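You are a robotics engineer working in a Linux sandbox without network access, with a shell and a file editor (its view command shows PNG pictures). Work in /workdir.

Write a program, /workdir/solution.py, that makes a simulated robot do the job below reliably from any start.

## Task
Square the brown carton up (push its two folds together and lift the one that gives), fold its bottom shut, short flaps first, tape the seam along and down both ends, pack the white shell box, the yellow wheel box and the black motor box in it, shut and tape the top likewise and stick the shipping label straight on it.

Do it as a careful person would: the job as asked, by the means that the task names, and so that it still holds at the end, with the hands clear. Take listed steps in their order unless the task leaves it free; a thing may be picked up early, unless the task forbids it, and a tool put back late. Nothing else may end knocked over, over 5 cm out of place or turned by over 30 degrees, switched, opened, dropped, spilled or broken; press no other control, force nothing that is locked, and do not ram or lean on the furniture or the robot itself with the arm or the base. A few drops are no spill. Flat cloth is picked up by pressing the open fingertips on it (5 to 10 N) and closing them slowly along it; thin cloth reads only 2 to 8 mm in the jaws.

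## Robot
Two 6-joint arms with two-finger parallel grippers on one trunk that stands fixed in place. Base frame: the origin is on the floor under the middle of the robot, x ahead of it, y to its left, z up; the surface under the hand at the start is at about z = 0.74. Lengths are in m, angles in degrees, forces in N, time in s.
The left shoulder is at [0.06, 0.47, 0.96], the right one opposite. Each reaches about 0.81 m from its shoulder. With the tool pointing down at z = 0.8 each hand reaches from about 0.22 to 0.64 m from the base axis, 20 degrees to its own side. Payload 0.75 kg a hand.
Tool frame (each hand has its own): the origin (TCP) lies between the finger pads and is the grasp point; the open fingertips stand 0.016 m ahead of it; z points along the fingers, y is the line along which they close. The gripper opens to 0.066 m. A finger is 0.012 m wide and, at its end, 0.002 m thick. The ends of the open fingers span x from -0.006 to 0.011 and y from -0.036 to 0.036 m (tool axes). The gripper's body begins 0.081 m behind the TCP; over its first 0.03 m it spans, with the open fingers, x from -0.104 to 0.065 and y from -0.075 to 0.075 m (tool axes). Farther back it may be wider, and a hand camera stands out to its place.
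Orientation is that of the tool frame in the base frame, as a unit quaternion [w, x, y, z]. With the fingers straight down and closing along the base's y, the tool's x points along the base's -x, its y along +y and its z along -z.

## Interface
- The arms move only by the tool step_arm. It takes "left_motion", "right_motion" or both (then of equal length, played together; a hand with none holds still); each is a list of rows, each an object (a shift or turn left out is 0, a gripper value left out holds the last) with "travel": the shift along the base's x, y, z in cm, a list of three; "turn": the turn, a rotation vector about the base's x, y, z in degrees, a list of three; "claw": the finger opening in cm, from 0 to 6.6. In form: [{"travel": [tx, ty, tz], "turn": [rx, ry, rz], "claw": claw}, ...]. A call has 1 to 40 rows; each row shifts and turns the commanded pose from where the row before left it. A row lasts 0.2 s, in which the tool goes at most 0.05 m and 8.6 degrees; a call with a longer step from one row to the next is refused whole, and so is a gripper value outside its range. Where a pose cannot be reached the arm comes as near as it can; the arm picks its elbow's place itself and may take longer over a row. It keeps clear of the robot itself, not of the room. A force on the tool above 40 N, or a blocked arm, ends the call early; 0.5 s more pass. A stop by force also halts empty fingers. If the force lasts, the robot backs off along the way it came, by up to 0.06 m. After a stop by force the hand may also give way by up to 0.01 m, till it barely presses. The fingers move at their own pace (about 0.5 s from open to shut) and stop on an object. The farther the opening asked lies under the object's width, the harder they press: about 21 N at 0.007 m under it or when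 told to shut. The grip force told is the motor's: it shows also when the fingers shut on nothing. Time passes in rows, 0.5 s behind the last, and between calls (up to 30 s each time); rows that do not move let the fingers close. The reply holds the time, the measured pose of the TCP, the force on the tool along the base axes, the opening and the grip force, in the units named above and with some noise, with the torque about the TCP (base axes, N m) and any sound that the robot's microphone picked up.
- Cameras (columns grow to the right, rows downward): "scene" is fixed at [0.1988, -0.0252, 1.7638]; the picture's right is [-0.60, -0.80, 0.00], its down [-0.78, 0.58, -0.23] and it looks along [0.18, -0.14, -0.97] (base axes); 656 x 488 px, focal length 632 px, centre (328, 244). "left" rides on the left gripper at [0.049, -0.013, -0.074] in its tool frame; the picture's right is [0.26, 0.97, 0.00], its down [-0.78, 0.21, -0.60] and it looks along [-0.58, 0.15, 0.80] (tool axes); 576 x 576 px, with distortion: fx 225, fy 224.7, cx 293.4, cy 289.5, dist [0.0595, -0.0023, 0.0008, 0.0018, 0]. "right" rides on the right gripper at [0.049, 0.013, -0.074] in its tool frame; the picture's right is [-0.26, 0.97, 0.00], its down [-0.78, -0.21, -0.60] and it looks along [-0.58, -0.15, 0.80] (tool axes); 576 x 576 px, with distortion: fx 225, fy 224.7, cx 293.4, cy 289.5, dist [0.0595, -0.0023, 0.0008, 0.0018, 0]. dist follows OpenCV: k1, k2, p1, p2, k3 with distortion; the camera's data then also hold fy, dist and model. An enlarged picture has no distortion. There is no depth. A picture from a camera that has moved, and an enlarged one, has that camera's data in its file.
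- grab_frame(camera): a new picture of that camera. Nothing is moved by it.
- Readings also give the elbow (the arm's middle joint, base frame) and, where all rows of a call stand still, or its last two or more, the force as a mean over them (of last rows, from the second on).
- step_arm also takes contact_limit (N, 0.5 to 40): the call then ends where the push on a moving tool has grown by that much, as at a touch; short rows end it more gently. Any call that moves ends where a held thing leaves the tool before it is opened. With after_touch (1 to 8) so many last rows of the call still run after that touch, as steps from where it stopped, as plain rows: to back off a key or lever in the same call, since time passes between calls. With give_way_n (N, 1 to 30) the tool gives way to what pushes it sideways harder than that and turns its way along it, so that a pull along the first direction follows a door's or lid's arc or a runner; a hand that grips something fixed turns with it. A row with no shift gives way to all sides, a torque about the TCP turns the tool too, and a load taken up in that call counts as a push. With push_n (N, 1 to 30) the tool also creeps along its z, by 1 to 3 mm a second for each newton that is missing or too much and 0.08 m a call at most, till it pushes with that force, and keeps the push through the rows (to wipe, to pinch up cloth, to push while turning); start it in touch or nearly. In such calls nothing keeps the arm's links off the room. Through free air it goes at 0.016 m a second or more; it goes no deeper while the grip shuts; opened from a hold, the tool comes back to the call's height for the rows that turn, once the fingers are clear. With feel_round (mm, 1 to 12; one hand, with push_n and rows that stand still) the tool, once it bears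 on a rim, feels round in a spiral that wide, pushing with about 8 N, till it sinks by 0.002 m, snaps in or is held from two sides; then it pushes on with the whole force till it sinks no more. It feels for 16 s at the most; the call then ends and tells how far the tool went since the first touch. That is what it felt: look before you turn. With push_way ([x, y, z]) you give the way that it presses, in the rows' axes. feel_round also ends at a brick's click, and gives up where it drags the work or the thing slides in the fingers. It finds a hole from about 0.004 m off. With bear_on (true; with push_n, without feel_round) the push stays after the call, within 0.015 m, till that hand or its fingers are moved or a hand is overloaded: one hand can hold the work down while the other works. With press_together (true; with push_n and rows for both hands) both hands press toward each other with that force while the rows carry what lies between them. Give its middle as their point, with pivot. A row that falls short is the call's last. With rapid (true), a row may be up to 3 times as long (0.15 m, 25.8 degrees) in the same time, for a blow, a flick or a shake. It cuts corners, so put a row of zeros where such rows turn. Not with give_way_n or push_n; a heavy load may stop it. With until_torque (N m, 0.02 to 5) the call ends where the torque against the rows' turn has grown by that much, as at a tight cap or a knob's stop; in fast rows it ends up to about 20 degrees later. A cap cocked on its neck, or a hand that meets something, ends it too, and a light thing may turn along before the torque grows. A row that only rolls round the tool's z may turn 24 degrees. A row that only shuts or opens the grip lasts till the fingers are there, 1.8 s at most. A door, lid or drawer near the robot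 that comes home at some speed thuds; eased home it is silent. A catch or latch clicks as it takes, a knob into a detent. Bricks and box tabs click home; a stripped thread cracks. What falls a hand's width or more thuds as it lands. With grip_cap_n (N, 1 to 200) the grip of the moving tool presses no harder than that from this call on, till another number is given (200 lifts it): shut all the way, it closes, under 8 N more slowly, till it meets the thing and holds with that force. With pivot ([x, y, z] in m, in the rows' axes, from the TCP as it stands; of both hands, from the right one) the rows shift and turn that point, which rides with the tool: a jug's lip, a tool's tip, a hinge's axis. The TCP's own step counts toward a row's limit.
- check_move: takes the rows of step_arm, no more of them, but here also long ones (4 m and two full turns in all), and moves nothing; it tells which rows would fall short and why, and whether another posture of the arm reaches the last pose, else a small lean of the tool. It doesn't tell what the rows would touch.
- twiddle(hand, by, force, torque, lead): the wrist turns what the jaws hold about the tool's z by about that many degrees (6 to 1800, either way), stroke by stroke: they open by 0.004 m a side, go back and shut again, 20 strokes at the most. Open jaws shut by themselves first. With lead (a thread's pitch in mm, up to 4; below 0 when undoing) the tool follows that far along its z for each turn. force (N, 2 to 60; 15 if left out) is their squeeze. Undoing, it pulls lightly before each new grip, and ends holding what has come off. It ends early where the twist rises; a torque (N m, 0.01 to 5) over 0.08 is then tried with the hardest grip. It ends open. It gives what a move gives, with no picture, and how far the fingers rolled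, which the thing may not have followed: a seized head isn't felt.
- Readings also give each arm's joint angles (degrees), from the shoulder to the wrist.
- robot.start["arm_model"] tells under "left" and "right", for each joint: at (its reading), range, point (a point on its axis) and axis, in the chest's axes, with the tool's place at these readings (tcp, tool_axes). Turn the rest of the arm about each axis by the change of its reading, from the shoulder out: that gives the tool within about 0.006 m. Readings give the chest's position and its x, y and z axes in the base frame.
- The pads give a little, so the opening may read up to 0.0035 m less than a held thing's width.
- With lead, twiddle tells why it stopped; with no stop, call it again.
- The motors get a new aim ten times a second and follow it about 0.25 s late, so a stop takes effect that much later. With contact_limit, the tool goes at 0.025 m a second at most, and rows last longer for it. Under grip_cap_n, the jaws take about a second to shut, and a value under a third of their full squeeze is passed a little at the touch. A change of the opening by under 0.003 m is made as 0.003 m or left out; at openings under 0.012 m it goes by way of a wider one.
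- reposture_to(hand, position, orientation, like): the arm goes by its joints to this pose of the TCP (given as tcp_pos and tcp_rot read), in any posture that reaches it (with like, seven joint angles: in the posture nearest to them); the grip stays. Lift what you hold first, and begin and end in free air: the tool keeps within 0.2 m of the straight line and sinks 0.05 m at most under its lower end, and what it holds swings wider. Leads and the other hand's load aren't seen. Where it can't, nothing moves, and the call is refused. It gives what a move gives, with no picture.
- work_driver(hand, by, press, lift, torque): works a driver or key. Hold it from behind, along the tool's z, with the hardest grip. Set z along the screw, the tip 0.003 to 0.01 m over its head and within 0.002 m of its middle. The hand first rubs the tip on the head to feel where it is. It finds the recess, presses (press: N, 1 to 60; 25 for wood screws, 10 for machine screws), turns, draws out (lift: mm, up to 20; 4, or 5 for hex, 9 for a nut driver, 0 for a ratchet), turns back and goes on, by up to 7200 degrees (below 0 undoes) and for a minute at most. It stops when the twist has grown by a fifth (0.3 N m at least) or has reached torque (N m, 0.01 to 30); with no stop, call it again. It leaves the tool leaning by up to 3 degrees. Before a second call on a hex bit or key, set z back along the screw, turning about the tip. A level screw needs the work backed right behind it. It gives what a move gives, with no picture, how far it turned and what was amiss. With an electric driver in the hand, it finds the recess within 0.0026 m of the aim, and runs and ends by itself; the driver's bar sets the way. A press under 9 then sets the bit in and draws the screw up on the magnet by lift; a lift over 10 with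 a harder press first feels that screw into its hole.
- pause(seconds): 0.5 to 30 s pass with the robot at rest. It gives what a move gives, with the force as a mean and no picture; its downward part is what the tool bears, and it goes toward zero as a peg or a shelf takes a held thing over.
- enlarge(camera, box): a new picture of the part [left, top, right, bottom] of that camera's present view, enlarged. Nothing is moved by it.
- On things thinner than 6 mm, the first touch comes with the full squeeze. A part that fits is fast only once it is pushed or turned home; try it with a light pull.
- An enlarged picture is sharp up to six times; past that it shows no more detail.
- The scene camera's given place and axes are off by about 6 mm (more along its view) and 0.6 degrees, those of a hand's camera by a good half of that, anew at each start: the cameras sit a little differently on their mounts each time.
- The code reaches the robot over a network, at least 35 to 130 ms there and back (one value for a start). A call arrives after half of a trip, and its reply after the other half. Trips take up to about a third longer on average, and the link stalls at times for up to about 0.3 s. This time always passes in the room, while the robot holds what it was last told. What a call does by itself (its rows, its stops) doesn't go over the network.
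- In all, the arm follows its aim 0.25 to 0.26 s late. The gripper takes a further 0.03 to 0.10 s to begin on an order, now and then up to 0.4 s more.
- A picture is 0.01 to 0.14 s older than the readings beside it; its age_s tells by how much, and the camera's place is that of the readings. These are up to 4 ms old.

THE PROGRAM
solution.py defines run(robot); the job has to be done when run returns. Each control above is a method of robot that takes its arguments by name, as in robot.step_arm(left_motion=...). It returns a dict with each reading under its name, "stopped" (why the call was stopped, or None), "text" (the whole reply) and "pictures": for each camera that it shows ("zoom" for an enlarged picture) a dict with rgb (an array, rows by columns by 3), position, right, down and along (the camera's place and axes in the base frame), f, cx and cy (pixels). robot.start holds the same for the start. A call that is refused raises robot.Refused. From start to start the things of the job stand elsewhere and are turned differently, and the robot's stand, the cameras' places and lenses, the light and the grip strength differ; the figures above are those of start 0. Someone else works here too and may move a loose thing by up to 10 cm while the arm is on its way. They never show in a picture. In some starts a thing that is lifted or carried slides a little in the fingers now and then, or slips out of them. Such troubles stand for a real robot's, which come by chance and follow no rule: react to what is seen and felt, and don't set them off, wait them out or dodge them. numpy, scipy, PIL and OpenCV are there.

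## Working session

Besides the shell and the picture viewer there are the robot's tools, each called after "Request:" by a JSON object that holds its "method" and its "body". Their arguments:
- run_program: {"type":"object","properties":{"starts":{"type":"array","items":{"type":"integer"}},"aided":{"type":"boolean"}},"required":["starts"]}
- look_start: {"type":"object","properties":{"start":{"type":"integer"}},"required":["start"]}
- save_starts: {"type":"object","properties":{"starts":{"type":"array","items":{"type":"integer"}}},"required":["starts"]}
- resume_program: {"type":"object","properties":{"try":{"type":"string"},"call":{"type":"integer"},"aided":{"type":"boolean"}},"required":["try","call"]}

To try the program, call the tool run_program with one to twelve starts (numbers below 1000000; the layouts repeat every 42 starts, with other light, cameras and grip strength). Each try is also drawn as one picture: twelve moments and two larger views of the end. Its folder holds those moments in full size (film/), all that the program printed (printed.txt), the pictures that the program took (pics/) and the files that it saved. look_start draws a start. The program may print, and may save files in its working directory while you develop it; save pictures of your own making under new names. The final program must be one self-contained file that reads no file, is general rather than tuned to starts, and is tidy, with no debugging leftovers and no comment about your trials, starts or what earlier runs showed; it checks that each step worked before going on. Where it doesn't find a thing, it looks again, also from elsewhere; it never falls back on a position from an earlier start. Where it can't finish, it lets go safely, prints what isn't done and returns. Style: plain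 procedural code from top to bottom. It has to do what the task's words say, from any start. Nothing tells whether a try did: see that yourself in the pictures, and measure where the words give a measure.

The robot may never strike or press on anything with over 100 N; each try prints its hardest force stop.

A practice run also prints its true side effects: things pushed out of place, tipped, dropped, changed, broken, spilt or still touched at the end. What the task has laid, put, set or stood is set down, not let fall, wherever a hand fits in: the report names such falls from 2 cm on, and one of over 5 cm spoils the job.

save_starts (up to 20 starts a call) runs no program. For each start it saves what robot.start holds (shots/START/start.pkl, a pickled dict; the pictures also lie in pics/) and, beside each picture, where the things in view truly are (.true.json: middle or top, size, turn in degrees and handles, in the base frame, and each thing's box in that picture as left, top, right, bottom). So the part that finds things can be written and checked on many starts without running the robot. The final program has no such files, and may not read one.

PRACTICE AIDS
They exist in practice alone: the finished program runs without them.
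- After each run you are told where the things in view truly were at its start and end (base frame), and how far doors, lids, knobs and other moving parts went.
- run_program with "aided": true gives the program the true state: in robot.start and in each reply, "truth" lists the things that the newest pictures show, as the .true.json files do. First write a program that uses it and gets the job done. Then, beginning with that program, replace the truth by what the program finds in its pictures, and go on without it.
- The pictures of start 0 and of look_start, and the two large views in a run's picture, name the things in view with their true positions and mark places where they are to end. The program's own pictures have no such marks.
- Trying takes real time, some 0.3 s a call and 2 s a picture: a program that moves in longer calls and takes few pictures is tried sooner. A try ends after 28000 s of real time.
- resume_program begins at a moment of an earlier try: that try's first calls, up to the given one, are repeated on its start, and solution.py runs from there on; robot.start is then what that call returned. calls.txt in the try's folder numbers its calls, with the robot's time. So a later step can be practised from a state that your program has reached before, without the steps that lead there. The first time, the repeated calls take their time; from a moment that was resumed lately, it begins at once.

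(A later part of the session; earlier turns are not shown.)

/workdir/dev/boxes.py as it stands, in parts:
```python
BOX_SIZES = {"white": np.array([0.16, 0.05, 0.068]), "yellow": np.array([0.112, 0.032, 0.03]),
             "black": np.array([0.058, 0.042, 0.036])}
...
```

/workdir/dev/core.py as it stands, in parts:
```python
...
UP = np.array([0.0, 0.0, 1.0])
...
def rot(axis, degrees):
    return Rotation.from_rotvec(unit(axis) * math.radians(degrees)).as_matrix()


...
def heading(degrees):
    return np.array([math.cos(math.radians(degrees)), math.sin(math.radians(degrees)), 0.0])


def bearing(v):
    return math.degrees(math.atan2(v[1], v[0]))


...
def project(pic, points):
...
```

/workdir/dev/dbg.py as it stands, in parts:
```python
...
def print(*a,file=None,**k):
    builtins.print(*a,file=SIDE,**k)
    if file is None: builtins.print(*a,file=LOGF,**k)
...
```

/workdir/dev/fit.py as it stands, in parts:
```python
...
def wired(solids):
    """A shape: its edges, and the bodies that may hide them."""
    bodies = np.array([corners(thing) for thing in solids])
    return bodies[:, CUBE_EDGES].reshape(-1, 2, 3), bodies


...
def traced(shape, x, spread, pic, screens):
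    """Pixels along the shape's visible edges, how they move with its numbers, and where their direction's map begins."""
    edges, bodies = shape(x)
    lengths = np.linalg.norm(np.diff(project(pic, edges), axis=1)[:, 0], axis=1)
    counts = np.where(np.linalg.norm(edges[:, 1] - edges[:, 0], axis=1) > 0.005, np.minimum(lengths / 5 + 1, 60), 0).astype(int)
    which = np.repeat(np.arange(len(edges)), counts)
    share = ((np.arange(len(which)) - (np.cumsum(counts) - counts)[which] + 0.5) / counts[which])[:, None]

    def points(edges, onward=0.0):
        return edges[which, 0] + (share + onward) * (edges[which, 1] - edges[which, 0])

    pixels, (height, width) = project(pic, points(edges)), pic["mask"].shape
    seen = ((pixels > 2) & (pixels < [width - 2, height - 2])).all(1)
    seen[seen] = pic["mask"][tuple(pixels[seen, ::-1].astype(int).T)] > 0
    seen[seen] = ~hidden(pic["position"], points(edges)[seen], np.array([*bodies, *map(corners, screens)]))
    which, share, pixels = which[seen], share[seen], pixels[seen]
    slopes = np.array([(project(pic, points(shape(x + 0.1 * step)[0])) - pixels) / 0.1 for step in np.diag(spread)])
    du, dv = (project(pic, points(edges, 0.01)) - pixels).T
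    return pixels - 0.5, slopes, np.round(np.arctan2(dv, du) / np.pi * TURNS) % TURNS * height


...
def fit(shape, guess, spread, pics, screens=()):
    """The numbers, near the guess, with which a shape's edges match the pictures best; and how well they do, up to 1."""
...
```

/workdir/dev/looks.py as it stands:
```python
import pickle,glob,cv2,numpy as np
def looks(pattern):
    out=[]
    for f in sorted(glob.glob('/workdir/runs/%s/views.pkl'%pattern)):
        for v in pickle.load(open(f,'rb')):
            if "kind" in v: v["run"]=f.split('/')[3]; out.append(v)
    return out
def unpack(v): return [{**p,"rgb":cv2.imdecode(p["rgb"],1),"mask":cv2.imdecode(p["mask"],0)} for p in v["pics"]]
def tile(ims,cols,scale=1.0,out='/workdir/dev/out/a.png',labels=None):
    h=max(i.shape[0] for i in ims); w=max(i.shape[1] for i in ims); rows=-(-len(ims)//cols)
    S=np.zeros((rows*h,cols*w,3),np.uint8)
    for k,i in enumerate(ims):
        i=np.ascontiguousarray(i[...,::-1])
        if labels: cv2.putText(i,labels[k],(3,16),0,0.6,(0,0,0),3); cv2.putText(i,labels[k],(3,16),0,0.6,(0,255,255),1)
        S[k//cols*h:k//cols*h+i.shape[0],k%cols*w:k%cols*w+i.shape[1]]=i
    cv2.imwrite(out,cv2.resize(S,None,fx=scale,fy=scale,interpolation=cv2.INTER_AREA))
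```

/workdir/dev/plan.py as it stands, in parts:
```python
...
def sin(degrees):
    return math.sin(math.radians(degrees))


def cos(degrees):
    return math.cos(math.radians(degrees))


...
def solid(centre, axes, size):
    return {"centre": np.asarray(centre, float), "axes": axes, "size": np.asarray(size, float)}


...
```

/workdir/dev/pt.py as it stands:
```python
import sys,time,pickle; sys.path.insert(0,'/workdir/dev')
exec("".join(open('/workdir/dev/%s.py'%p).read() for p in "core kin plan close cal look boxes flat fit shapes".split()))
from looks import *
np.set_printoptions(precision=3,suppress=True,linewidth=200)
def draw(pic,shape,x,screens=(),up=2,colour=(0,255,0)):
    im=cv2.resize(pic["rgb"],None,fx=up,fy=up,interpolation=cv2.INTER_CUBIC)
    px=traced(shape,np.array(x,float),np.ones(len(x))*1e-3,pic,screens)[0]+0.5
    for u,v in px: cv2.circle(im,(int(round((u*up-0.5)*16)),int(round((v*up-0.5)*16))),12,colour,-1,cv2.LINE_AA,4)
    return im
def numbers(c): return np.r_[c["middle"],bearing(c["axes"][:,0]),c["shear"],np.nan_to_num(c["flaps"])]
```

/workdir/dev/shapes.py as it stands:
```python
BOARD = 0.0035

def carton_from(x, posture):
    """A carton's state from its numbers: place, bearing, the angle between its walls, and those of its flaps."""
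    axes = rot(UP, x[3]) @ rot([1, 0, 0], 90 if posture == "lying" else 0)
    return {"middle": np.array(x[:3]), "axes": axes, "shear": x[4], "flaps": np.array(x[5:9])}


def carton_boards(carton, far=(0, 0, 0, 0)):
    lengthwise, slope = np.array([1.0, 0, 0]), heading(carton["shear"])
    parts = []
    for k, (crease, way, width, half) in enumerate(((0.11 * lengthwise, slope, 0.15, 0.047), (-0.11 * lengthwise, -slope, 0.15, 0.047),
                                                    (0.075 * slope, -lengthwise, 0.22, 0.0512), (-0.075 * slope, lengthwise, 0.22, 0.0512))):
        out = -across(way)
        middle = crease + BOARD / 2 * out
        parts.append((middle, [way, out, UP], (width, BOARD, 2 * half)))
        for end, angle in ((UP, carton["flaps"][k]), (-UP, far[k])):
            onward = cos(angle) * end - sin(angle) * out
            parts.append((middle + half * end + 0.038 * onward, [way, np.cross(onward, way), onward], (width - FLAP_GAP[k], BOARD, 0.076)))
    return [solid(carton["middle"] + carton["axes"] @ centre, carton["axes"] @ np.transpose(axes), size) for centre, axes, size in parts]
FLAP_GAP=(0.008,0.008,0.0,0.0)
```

```bash
cd /workdir; python3 - <<'E'
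s=open('dev/shapes.py').read()
a=s.index('def carton_from')
s=s[:a]+'''def carton_from(x, posture):
    """A carton's state from its numbers: place, bearing, the angle between its walls, and those of its flaps."""
    lying = posture == "lying"
    return {"middle": np.array(x[:3]) + lying * 0.075 * sin(x[4]) * UP, "axes": rot(UP, x[3]) @ rot([1, 0, 0], 90 * lying),
            "shear": x[4], "flaps": np.array(x[5:9])}


def carton_boards(carton, far=(0, 0, 0, 0)):
    ways = np.array([[1.0, 0, 0], heading(carton["shear"])])
    parts = []
    for k, (side, way, width, half, gap) in enumerate(2 * [(0.11 * ways[0], ways[1], 0.15, 0.047, 0.008)]
                                                      + 2 * [(0.075 * ways[1], -ways[0], 0.22, 0.0512, 0.0055)]):
        out = (-1) ** k * np.array([way[1], -way[0], 0])
        middle = (-1) ** k * side + BOARD / 2 * out
        parts.append((middle, [way, out, UP], (width, BOARD, 2 * half)))
        for end, angle in ((UP, carton["flaps"][k]), (-UP, far[k])):
            onward, face = cos(angle) * end - sin(angle) * out, cos(angle) * out + sin(angle) * end
            parts.append((middle + half * end + 0.038 * onward, [way, face, onward], (width - gap, BOARD, 0.076)))
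    return [solid(carton["middle"] + carton["axes"] @ centre, carton["axes"] @ np.transpose(axes), size) for centre, axes, size in parts]
'''
open('dev/shapes.py','w').write(s)
s=open('dev/pt.py').read().replace('def numbers(c): return np.r_[c["middle"],','def numbers(c): return np.r_[c["middle"]-c["axes"][2,1]*0.075*sin(c["shear"])*UP,'); open('dev/pt.py','w').write(s)
E
cat > /tmp/t1.py <<'E'
exec(open('/workdir/dev/pt.py').read())
L=looks(sys.argv[1]); C=[v for v in L if v['kind']=='carton' and v['true']['tilt']<2]
shape=lambda x: wired(carton_boards(carton_from(x,v['posture'])))
rng=np.random.default_rng(1); res=[]
for v in C[::int(sys.argv[2])]:
    pics=unpack(v); t=numbers(v['true']); t0=time.time(); flat=t[4]<5
    more=[1e-3]*5 if flat else [5,10,10,10,10]
    x,q=fit(shape,t,[.008,.008,.003,2]+more,pics); out=[]
    for d in (0.015,0.015,0.03,0.03,0.05,0.08):
        g=x+np.r_[d*heading(rng.uniform(0,360)),rng.choice([-1,1])*min(d,0.04)*300,rng.normal(size=5)*more]
        y,r=fit(shape,g,[.018,.018,.003,6]+more,pics); y,r=fit(shape,y,[.005,.005,.002,2]+more,pics)
        out.append("%2.0f/%.2f"%(1e3*np.linalg.norm((y-x)[:3]),r))
    print(v['run'][9:],v['call'],"flat" if flat else v['posture'][:3],np.round((x-t)[:4]*[1e3,1e3,1e3,1],1),"%.2f"%q,*out)
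E
(python3 /tmp/t1.py '100_start[0135]' 1 > /tmp/o1 &  python3 /tmp/t1.py '100_start[123]?' 2 > /tmp/o2; wait); cat /tmp/o1 /tmp/o2
```

```text
0 63 flat [ 9.6  3.8 -1.4  0.4] 0.37  0/0.37  0/0.37  0/0.37  0/0.37 74/0.30 74/0.30
0 78 flat [10.9  4.5 -4.3  0.6] 0.38  1/0.39  1/0.39  1/0.39  1/0.39  1/0.39 76/0.27
0 94 flat [10.3  2.2 -2.   0.7] 0.42  0/0.42  0/0.42  0/0.42  0/0.42 21/0.30 48/0.30
0 109 flat [10.5  4.1 -4.6  0.6] 0.42  0/0.43  0/0.43  0/0.43  0/0.43  0/0.43 76/0.35
0 128 lyi [10.6  4.1 -2.4  0.5] 0.38  0/0.38  0/0.38  0/0.38  0/0.38  0/0.37 97/0.19
0 148 sta [9.6 2.9 0.6 0.5] 0.36  0/0.36  1/0.33  0/0.36  0/0.36  0/0.36 41/0.10
0 158 sta [ 9.5  3.8 -0.8  0.5] 0.40  0/0.40  0/0.39  0/0.39  0/0.39  0/0.34 37/0.14
0 178 sta [10.7  5.8  0.7  0.4] 0.39  0/0.39  0/0.39  4/0.40  0/0.39  0/0.39 55/0.13
0 194 sta [ 8.6  5.2 -1.7  0.7] 0.37  0/0.30  1/0.37  1/0.36  0/0.37  0/0.37 66/0.12
5 61 flat [ 6.8 -4.3 -1.5 -0.3] 0.46  2/0.46  2/0.46  2/0.46  2/0.46  2/0.46 76/0.27
5 76 flat [ 7.6 -3.2 -2.7 -0.2] 0.40  0/0.41  0/0.41  0/0.41  0/0.41  0/0.41 78/0.28
5 95 lyi [ 7.4 -2.4 -2.1 -0.2] 0.41  0/0.41  0/0.41  0/0.41  0/0.41  0/0.40 77/0.13
5 110 sta [ 7.4 -3.4 -0.3 -0.4] 0.34  3/0.34  0/0.34  4/0.34  2/0.34  2/0.29 80/0.10
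5 121 sta [ 7.4 -2.9 -0.7 -0.3] 0.35  0/0.35  0/0.36  0/0.30 20/0.16  0/0.36 90/0.08
5 139 sta [ 8.1 -4.4  2.5 -0.3] 0.36  1/0.36  0/0.35  1/0.36  0/0.35 16/0.32 46/0.25
5 154 sta [ 6.6 -5.6 -1.5 -0.2] 0.37  0/0.30  0/0.36  1/0.31  0/0.37  0/0.37 72/0.12
5 170 sta [ 8.1 -3.6  1.5 -0.1] 0.42  0/0.39  0/0.38  0/0.42  0/0.38 77/0.14 74/0.07
5 259 sta [ 6.8 -4.6  0.4 -0.4] 0.47  1/0.46  1/0.44  0/0.47  1/0.46  0/0.47 78/0.23
16 84 flat [ 5.3 -4.6 -2.5 -0.5] 0.35  0/0.36  0/0.36  0/0.36  0/0.36 74/0.29 74/0.29
16 117 flat [ 5.8 -4.5 -2.9 -0.2] 0.35  0/0.35  0/0.35  0/0.35  0/0.35  0/0.35  4/0.31
16 146 flat [ 5.6 -4.8 -2.9 -0.1] 0.35  0/0.35  0/0.35  0/0.35  0/0.35 21/0.25 48/0.22
19 74 flat [ 2.4  3.2 -4.5  0.2] 0.38  0/0.39  0/0.39  0/0.39  0/0.39  0/0.39 101/0.16
19 104 flat [ 2.5  2.1 -5.6  0.3] 0.36  0/0.37  0/0.37  0/0.37  0/0.37  0/0.37 40/0.27
19 138 lyi [ 2.7  4.5 -4.2 -0.1] 0.38  0/0.39  0/0.39  0/0.39  0/0.39  0/0.39 95/0.07
19 168 sta [ 1.1  2.8 -3.2  0.1] 0.41  0/0.42  0/0.41  0/0.42  0/0.41  0/0.41 68/0.09
29 100 flat [ 3.2 -3.4 -1.6 -0.1] 0.38  0/0.38  0/0.38  0/0.38  0/0.38  0/0.38 97/0.18
29 141 flat [ 3.9 -3.8 -1.1  0.2] 0.42  0/0.42  0/0.42  0/0.42  0/0.42  0/0.42 47/0.25
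32 63 flat [ 3.7  1.1 -2.8 -0. ] 0.45  0/0.45  0/0.45  0/0.45  0/0.45 41/0.29 76/0.24
32 91 flat [ 4.1  0.4 -3.  -0.2] 0.42  0/0.42  0/0.42  0/0.42  0/0.42  0/0.42 98/0.18
32 114 flat [ 4.1 -0.4 -2.7 -0.2] 0.44  0/0.44  0/0.44  0/0.44  0/0.44 40/0.33 48/0.32
33 183 flat [16.5  4.6 -1.6  0.2] 0.44  0/0.45  0/0.45  0/0.45  0/0.45 40/0.34 40/0.34
```

```bash
cd /workdir; cat > /tmp/t3.py <<'E'
exec(open('/workdir/dev/pt.py').read())
L=looks(sys.argv[1]); C=[v for v in L if v['kind']=='box' and v['true'] is not None]
rng=np.random.default_rng(1); ims=[]; lab=[]
for v in C:
    pics=unpack(v); name=v['name']; t=np.r_[v['true']['centre'],bearing(v['true']['axes'][:,0])]
    shape=lambda x: wired([solid(x[:3],rot(UP,x[3]),BOX_SIZES[name])]); scr=[b for n,b in v['things'].items() if n!=name and n!='label']
    x,q=fit(shape,t+[.005,0,0,0],[.008,.008,.002,3],pics,scr); out=[]
    for d in (0.008,0.008,0.015,0.015):
        g=x+np.r_[d*heading(rng.uniform(0,360)),rng.choice([-1,1])*d*500]
        y,r=fit(shape,g,[.009,.009,.002,5],pics,scr); y,r=fit(shape,y,[.003,.003,.002,2],pics,scr)
        out.append("%2.0f/%.2f"%(1e3*np.linalg.norm((y-x)[:3]),r))
    print(v['run'][9:],v['call'],name[0],"P" if t[2]>0.83 else "T",np.round((x-t)[:4]*[1e3,1e3,1e3,1],1),"%.2f"%q,*out)
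    if len(ims)<12: ims.append(draw(pics[0],shape,x,scr)[:700,230:930]); lab.append(str(v['call']))
tile(ims,4,0.7,labels=lab)
E
python3 /tmp/t3.py '100_start[05]'
```

```text
0 18 w T [ 8.5  3.5 -0.1  0.7] 0.67  0/0.67  0/0.67  0/0.67  0/0.67
0 29 w P [ 8.4 -0.   1.8  1. ] 0.69  0/0.69  0/0.69  0/0.69  0/0.69
0 33 y T [ 6.8  2.8 -1.   1.1] 0.66  0/0.66  0/0.66  0/0.66  0/0.66
0 44 y P [8.5 1.6 2.  0.6] 0.60  0/0.60  0/0.60  0/0.60  0/0.60
0 47 b T [ 6.6  3.1 -2.9  0.4] 0.57  0/0.57  0/0.57  0/0.57  0/0.57
0 59 b P [ 8.7 -0.  -1.2  0.4] 0.49  0/0.50  0/0.50  0/0.50  0/0.50
5 17 w T [ 8.5 -4.5 -0.7 -0.5] 0.69  0/0.69  0/0.69  0/0.69  0/0.69
5 27 w P [ 7.1 -3.7 -2.9  0.2] 0.72  0/0.73  0/0.73  0/0.73  0/0.73
5 30 y T [ 8.6 -4.7 -0.3  0.3] 0.58  0/0.58  0/0.58  0/0.58  0/0.58
5 42 y P [ 7.6 -3.3 -2.2  0.3] 0.62  0/0.63  0/0.62  0/0.63  0/0.63
5 45 b T [ 9.8 -4.1 -2.6 -0.5] 0.59  0/0.59  0/0.59  0/0.59  0/0.59
5 56 b P [ 7.  -5.6 -4.6 -0.6] 0.54  0/0.56  0/0.56  0/0.56  0/0.56
```

View /workdir/dev/out/a.png

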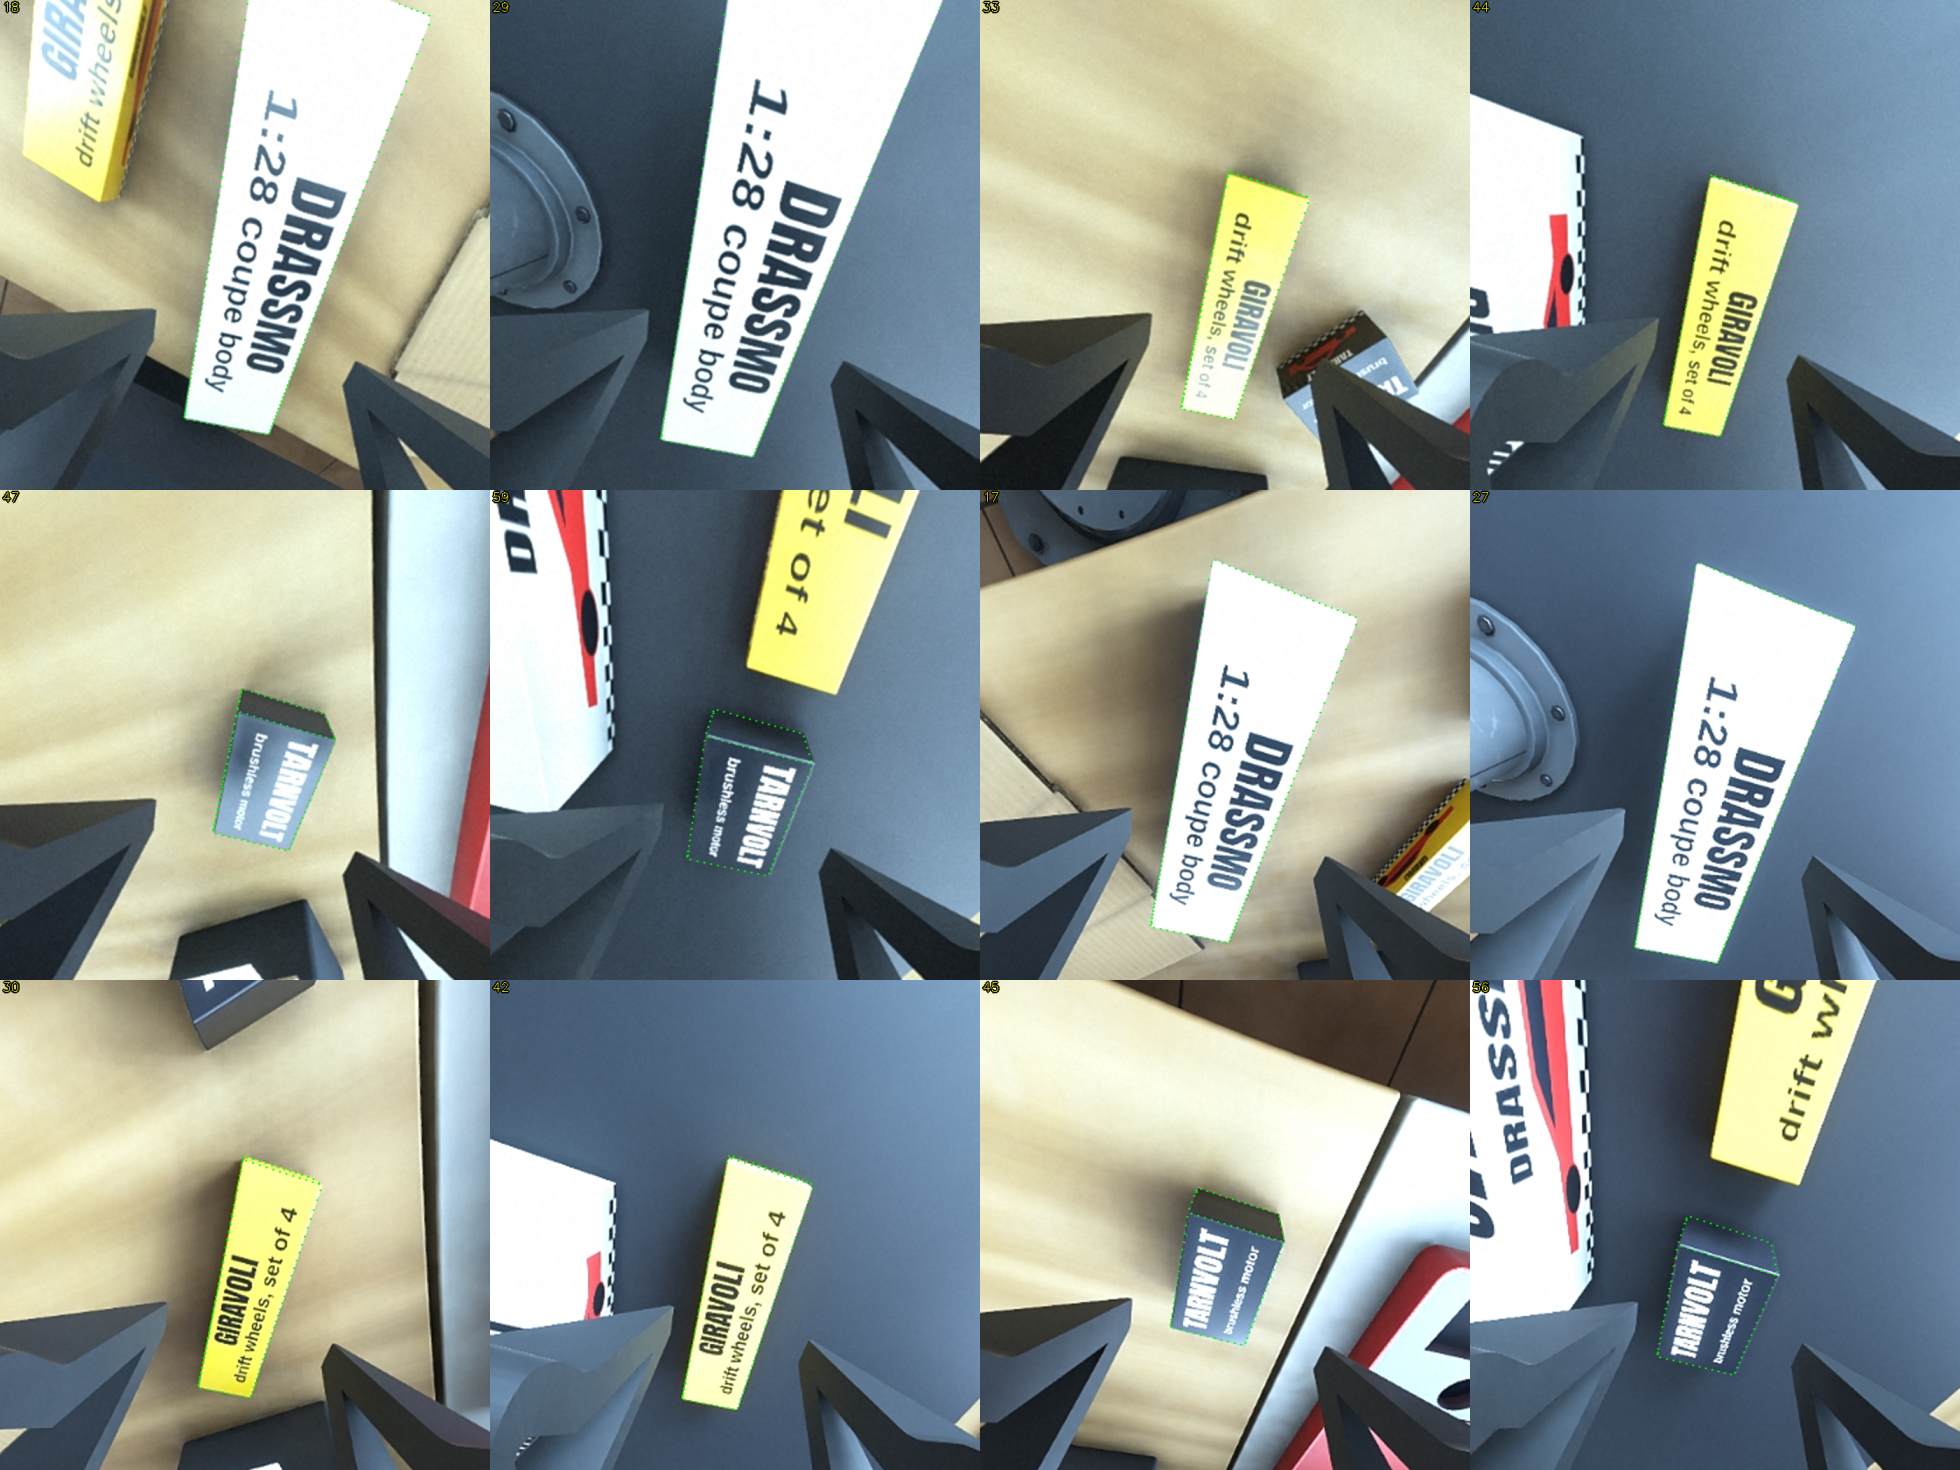

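```bash
cd /workdir; cat > /tmp/t4.py <<'E'
exec(open('/workdir/dev/pt.py').read())
def plan_view(pics, xs, ys, z):
    points = np.stack(np.broadcast_arrays(xs[None], ys[:, None], z), -1)
    total, weights = 0, 1e-3
    for pic in pics:
        pixels, offset = (project(pic, points) - 0.5).astype(np.float32), pic["position"] - points
        free = cv2.blur(cv2.erode(cv2.remap(pic["mask"], pixels, None, cv2.INTER_NEAREST), np.ones((9, 9), np.uint8)), (9, 9))
        weight = free / 255 * pic["f"] * np.maximum(offset[..., 2], 0) ** 2 / np.linalg.norm(offset, axis=-1) ** 3
        total, weights = total + weight[..., None] * cv2.remap(pic["rgb"], pixels, None, cv2.INTER_LINEAR), weights + weight
    return {"rgb": total / weights[..., None], "mask": np.uint8(weights > 50) * 255}
L=[v for v in looks('*') if v['kind']=='survey' and len(v['pics'])>5]
print([v['run'] for v in L])
ims=[]
for v in L[-3:]:
    pics=unpack(v); t0=time.time()
    for z in (0.751,0.776,0.812): ims.append(np.uint8(plan_view(pics,np.arange(0.1,0.75,0.002),np.arange(-0.75,0.45,0.002),z)["rgb"]).transpose(1,0,2)[::-1,::-1])
    print(time.time()-t0)
tile(ims,3)
E
python3 /tmp/t4.py
```

```text
['097_start0', '098_start0', '098_start16', '098_start19', '098_start28', '098_start32', '098_start5', '100_start10', '100_start29', '100_start33']
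1.943934440612793
1.9461541175842285
2.1785683631896973
```

View /workdir/dev/out/a.png

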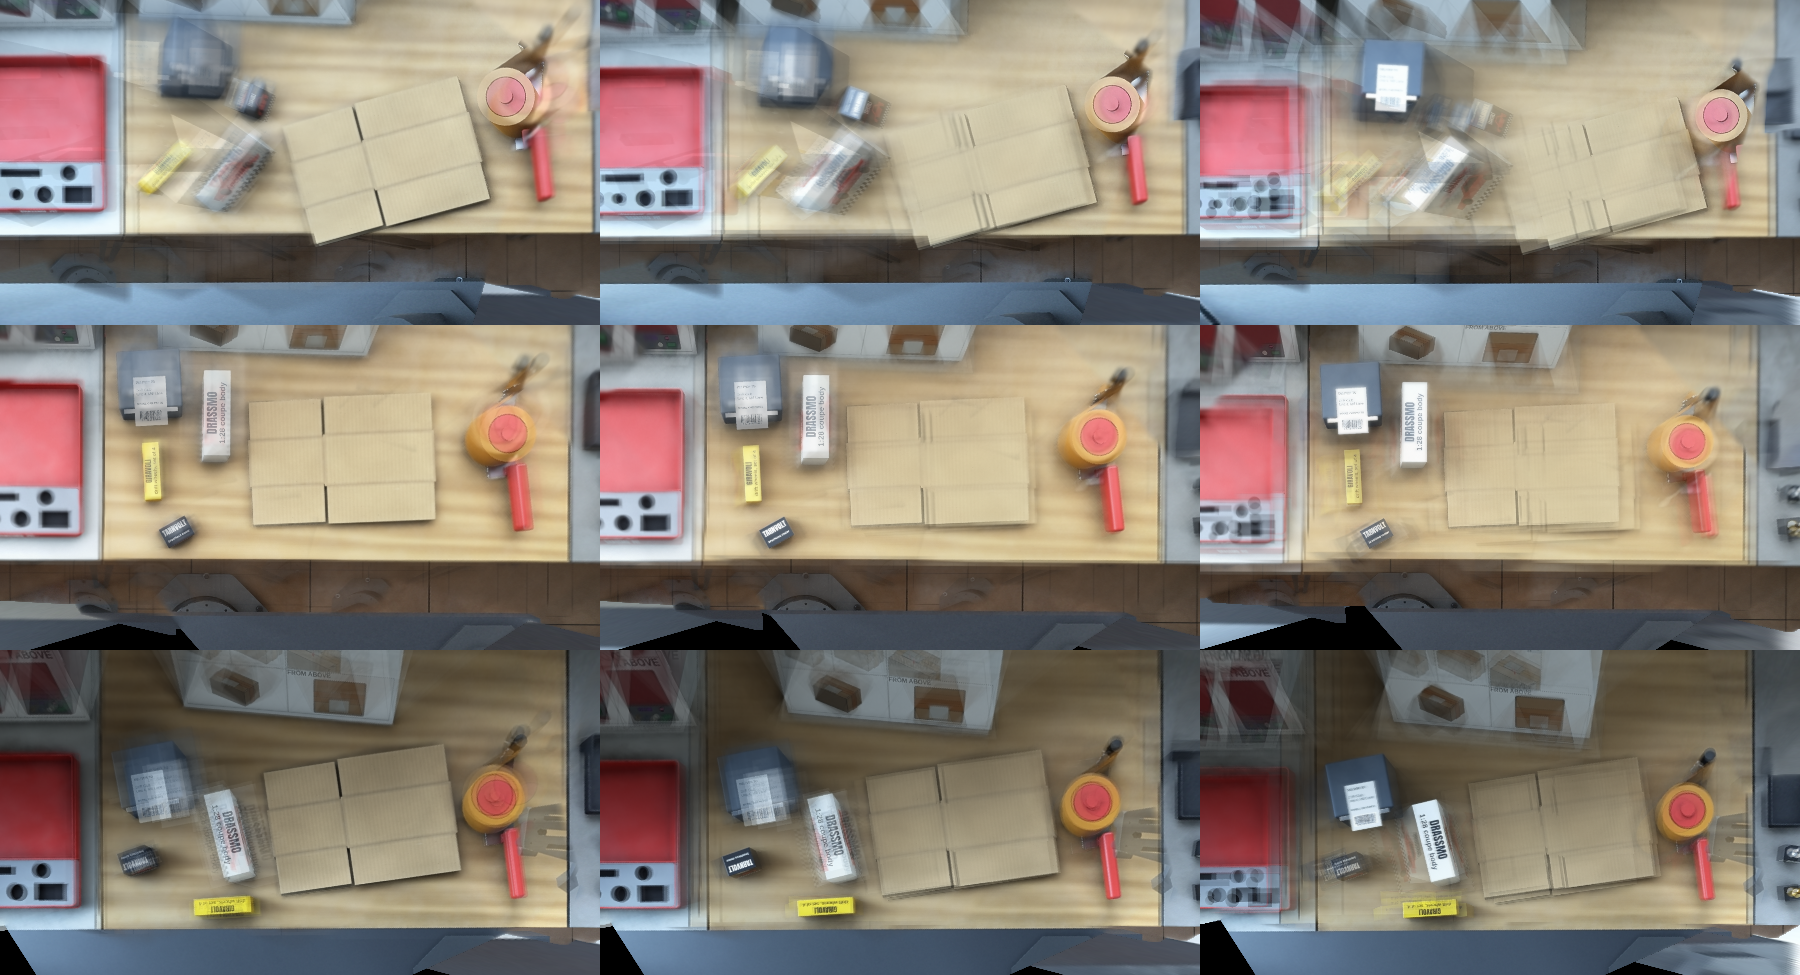

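```bash
cd /workdir; cat > /tmp/t5.py <<'E'
exec(open('/workdir/dev/pt.py').read())
from tools import ortho
L=looks('09[6-9]*')+looks('100*')
G=[v for v in L if v['kind']=='gun']; H=[v for v in L if v['kind']=='held']; B=[v for v in L if v['kind']=='label']
print([(v['run'],v['call']) for v in G],len(H),[(v['run'],v['call'],len(v['pics'])) for v in B])
ims=[cv2.resize(unpack(v)[0]['rgb'],None,fx=1.15,fy=1.15) for v in (G[0],G[1],G[2],H[0],H[1],H[8])]
tile(ims,3)
E
python3 /tmp/t5.py
```

```text
[('098_start28', 206), ('098_start28', 276), ('100_start5', 177), ('100_start5', 254)] 29 []
```

View /workdir/dev/out/a.png

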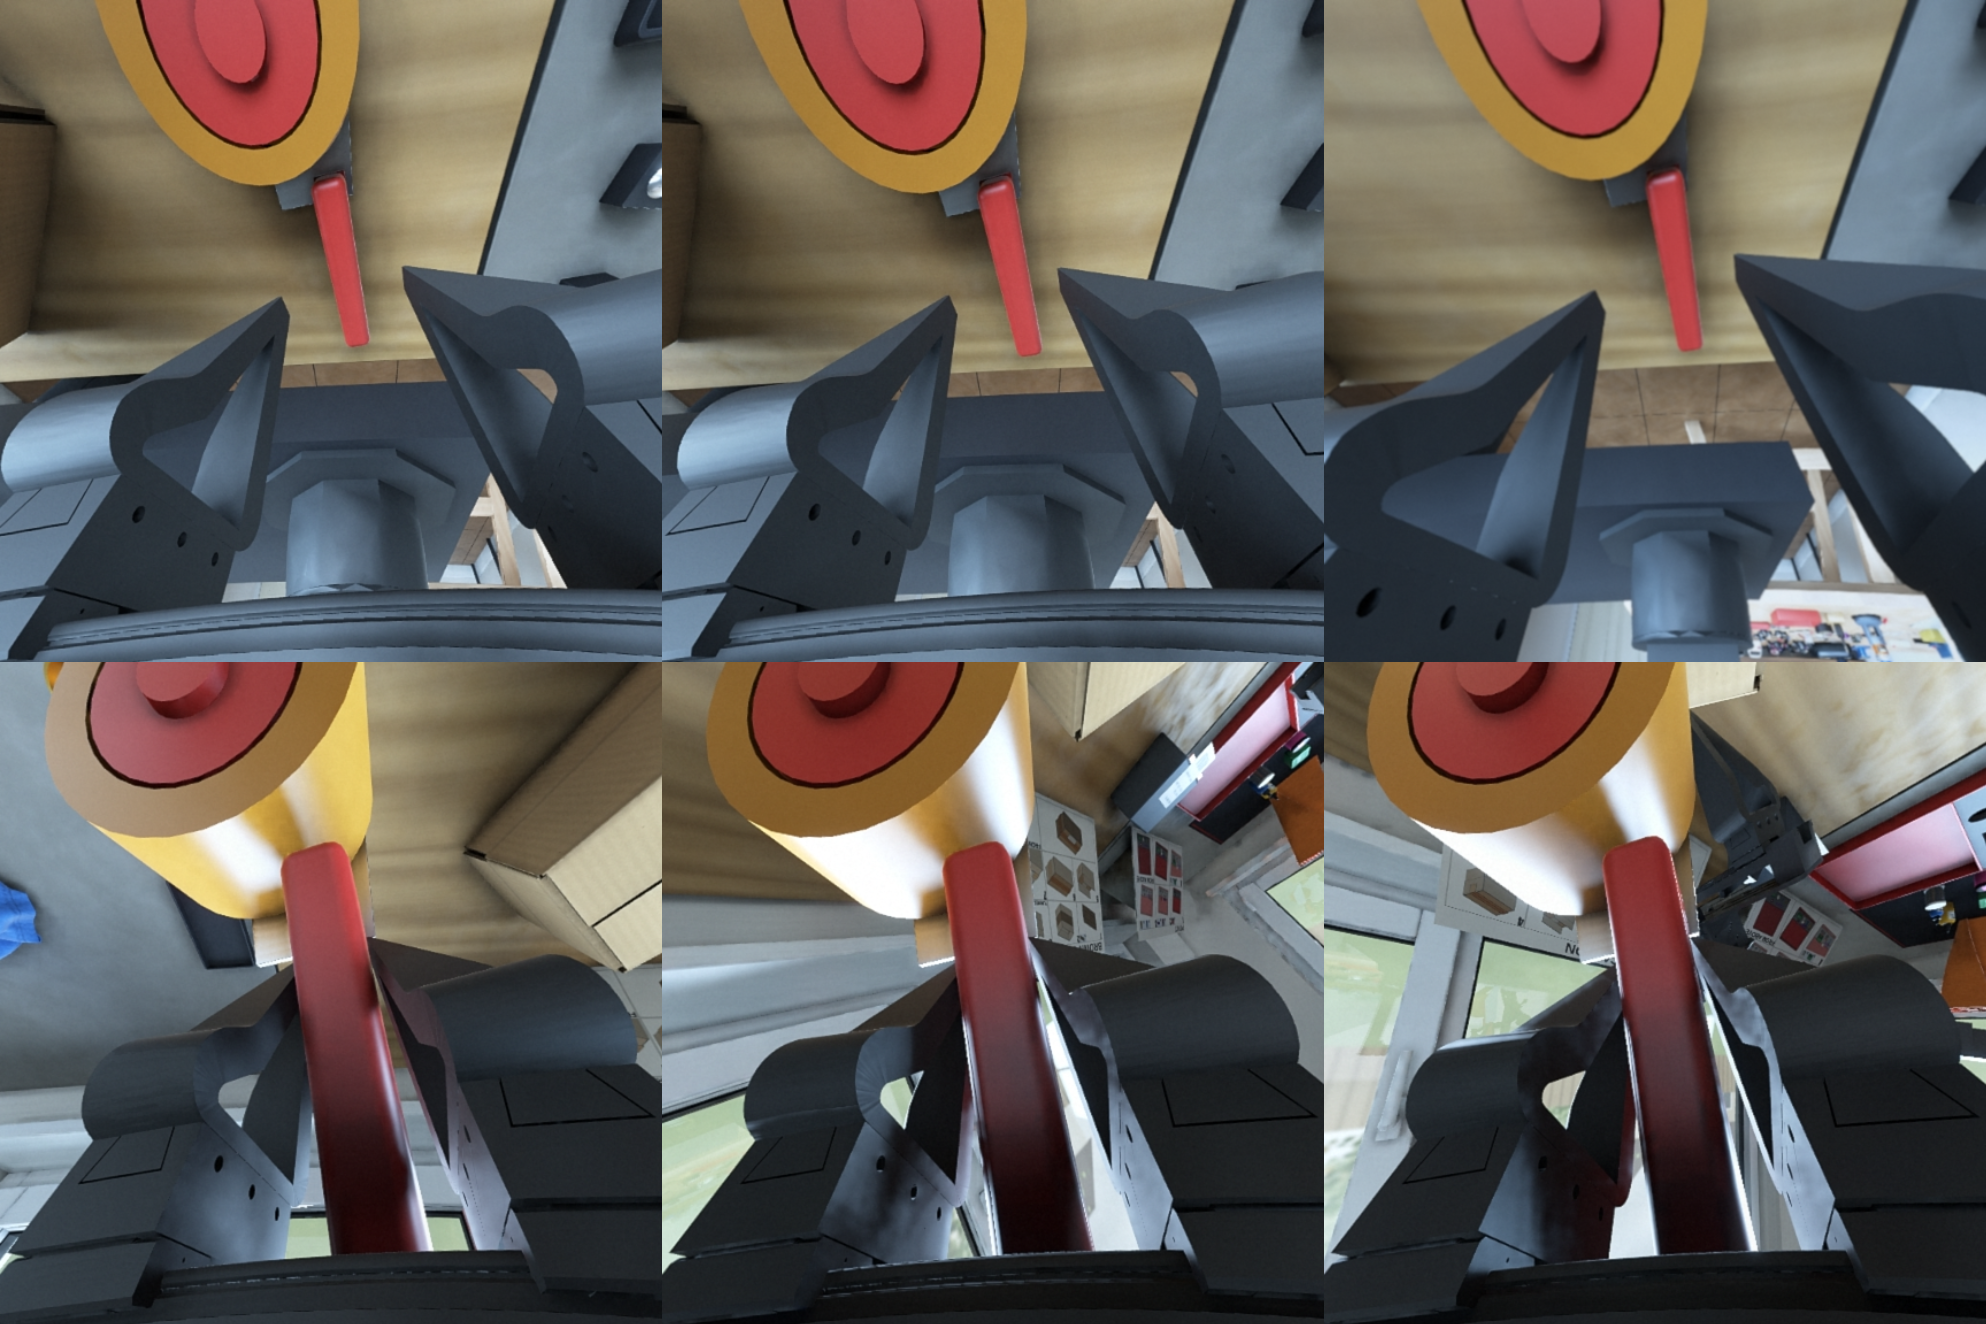

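```bash
cd /workdir; cat > /tmp/t6.py <<'E'
exec(open('/workdir/dev/pt.py').read())
def gun_shape(handle,axes,g):
    edges,bodies=wired([solid(handle,axes,g[:3])])
    circle=np.array([heading(a) for a in range(0,361,15)])
    rings=[handle+([g[3],g[4],h]+r*circle)@axes.T for r,h in ((g[5],g[6]),(g[7],g[6]),(g[7]+g[8],g[6]),(g[9],g[10]))]
    return np.vstack([edges]+[np.stack([r[:-1],r[1:]],1) for r in rings]),bodies
g0=np.array([0.12,0.023,0.029,0.13,0.027,0.055,0.024,0.038,0.0015,0.016,0.029])
gs=np.array([0.005,0.001,0.002,0.004,0.003,0.002,0.002,0.002,0.0005,0.002,0.002])
ims=[]
for sv,gr in (('098_start28','098_start28'),('098_start5','100_start5')):
    S0=[v for v in looks(sv) if v['kind']=='survey'][0]; G=[v for v in looks(gr) if v['kind']=='gun'][0]
    t=G['true']; h=np.array(t['handles'][0])
    pics=sorted(unpack(S0)[:18],key=lambda p:-len(traced(lambda x:gun_shape(h,rot(UP,7),g0),np.zeros(1),np.ones(1),p,())[0]))[:5]+unpack(G)
    shape=lambda x: gun_shape(x[:3],rot(UP,x[3]),x[4:])
    x=np.r_[h+[0.006,-0.002,0],7,g0]
    for k in range(4): x,q=fit(shape,x,np.r_[0.004,0.004,0.001,0.01,gs]*(1 if k<2 else .5),pics); 
    print(np.round((x[:3]-h)*1e3,1),np.round(x[4:]*1e3,1),q)
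    ims+=[draw(p,shape,x)[:700,150:950] for p in (pics[0],pics[-1])]
tile(ims,2)
E
sed -i 's/> 0.005, np.minimum/> 0.0036, np.minimum/' dev/fit.py; python3 /tmp/t6.py
```

```text
[ 9.   3.1 -2. ] [116.7  21.8  26.5 130.9  27.9  54.6  24.2  38.1   0.2  14.2  27.9] 0.6125967212622956
[ 9.8 -3.1  0.5] [122.9  21.4  26.9 127.3  26.3  54.5  24.1  36.6   1.2  14.1  28.4] 0.5063498649120616
```

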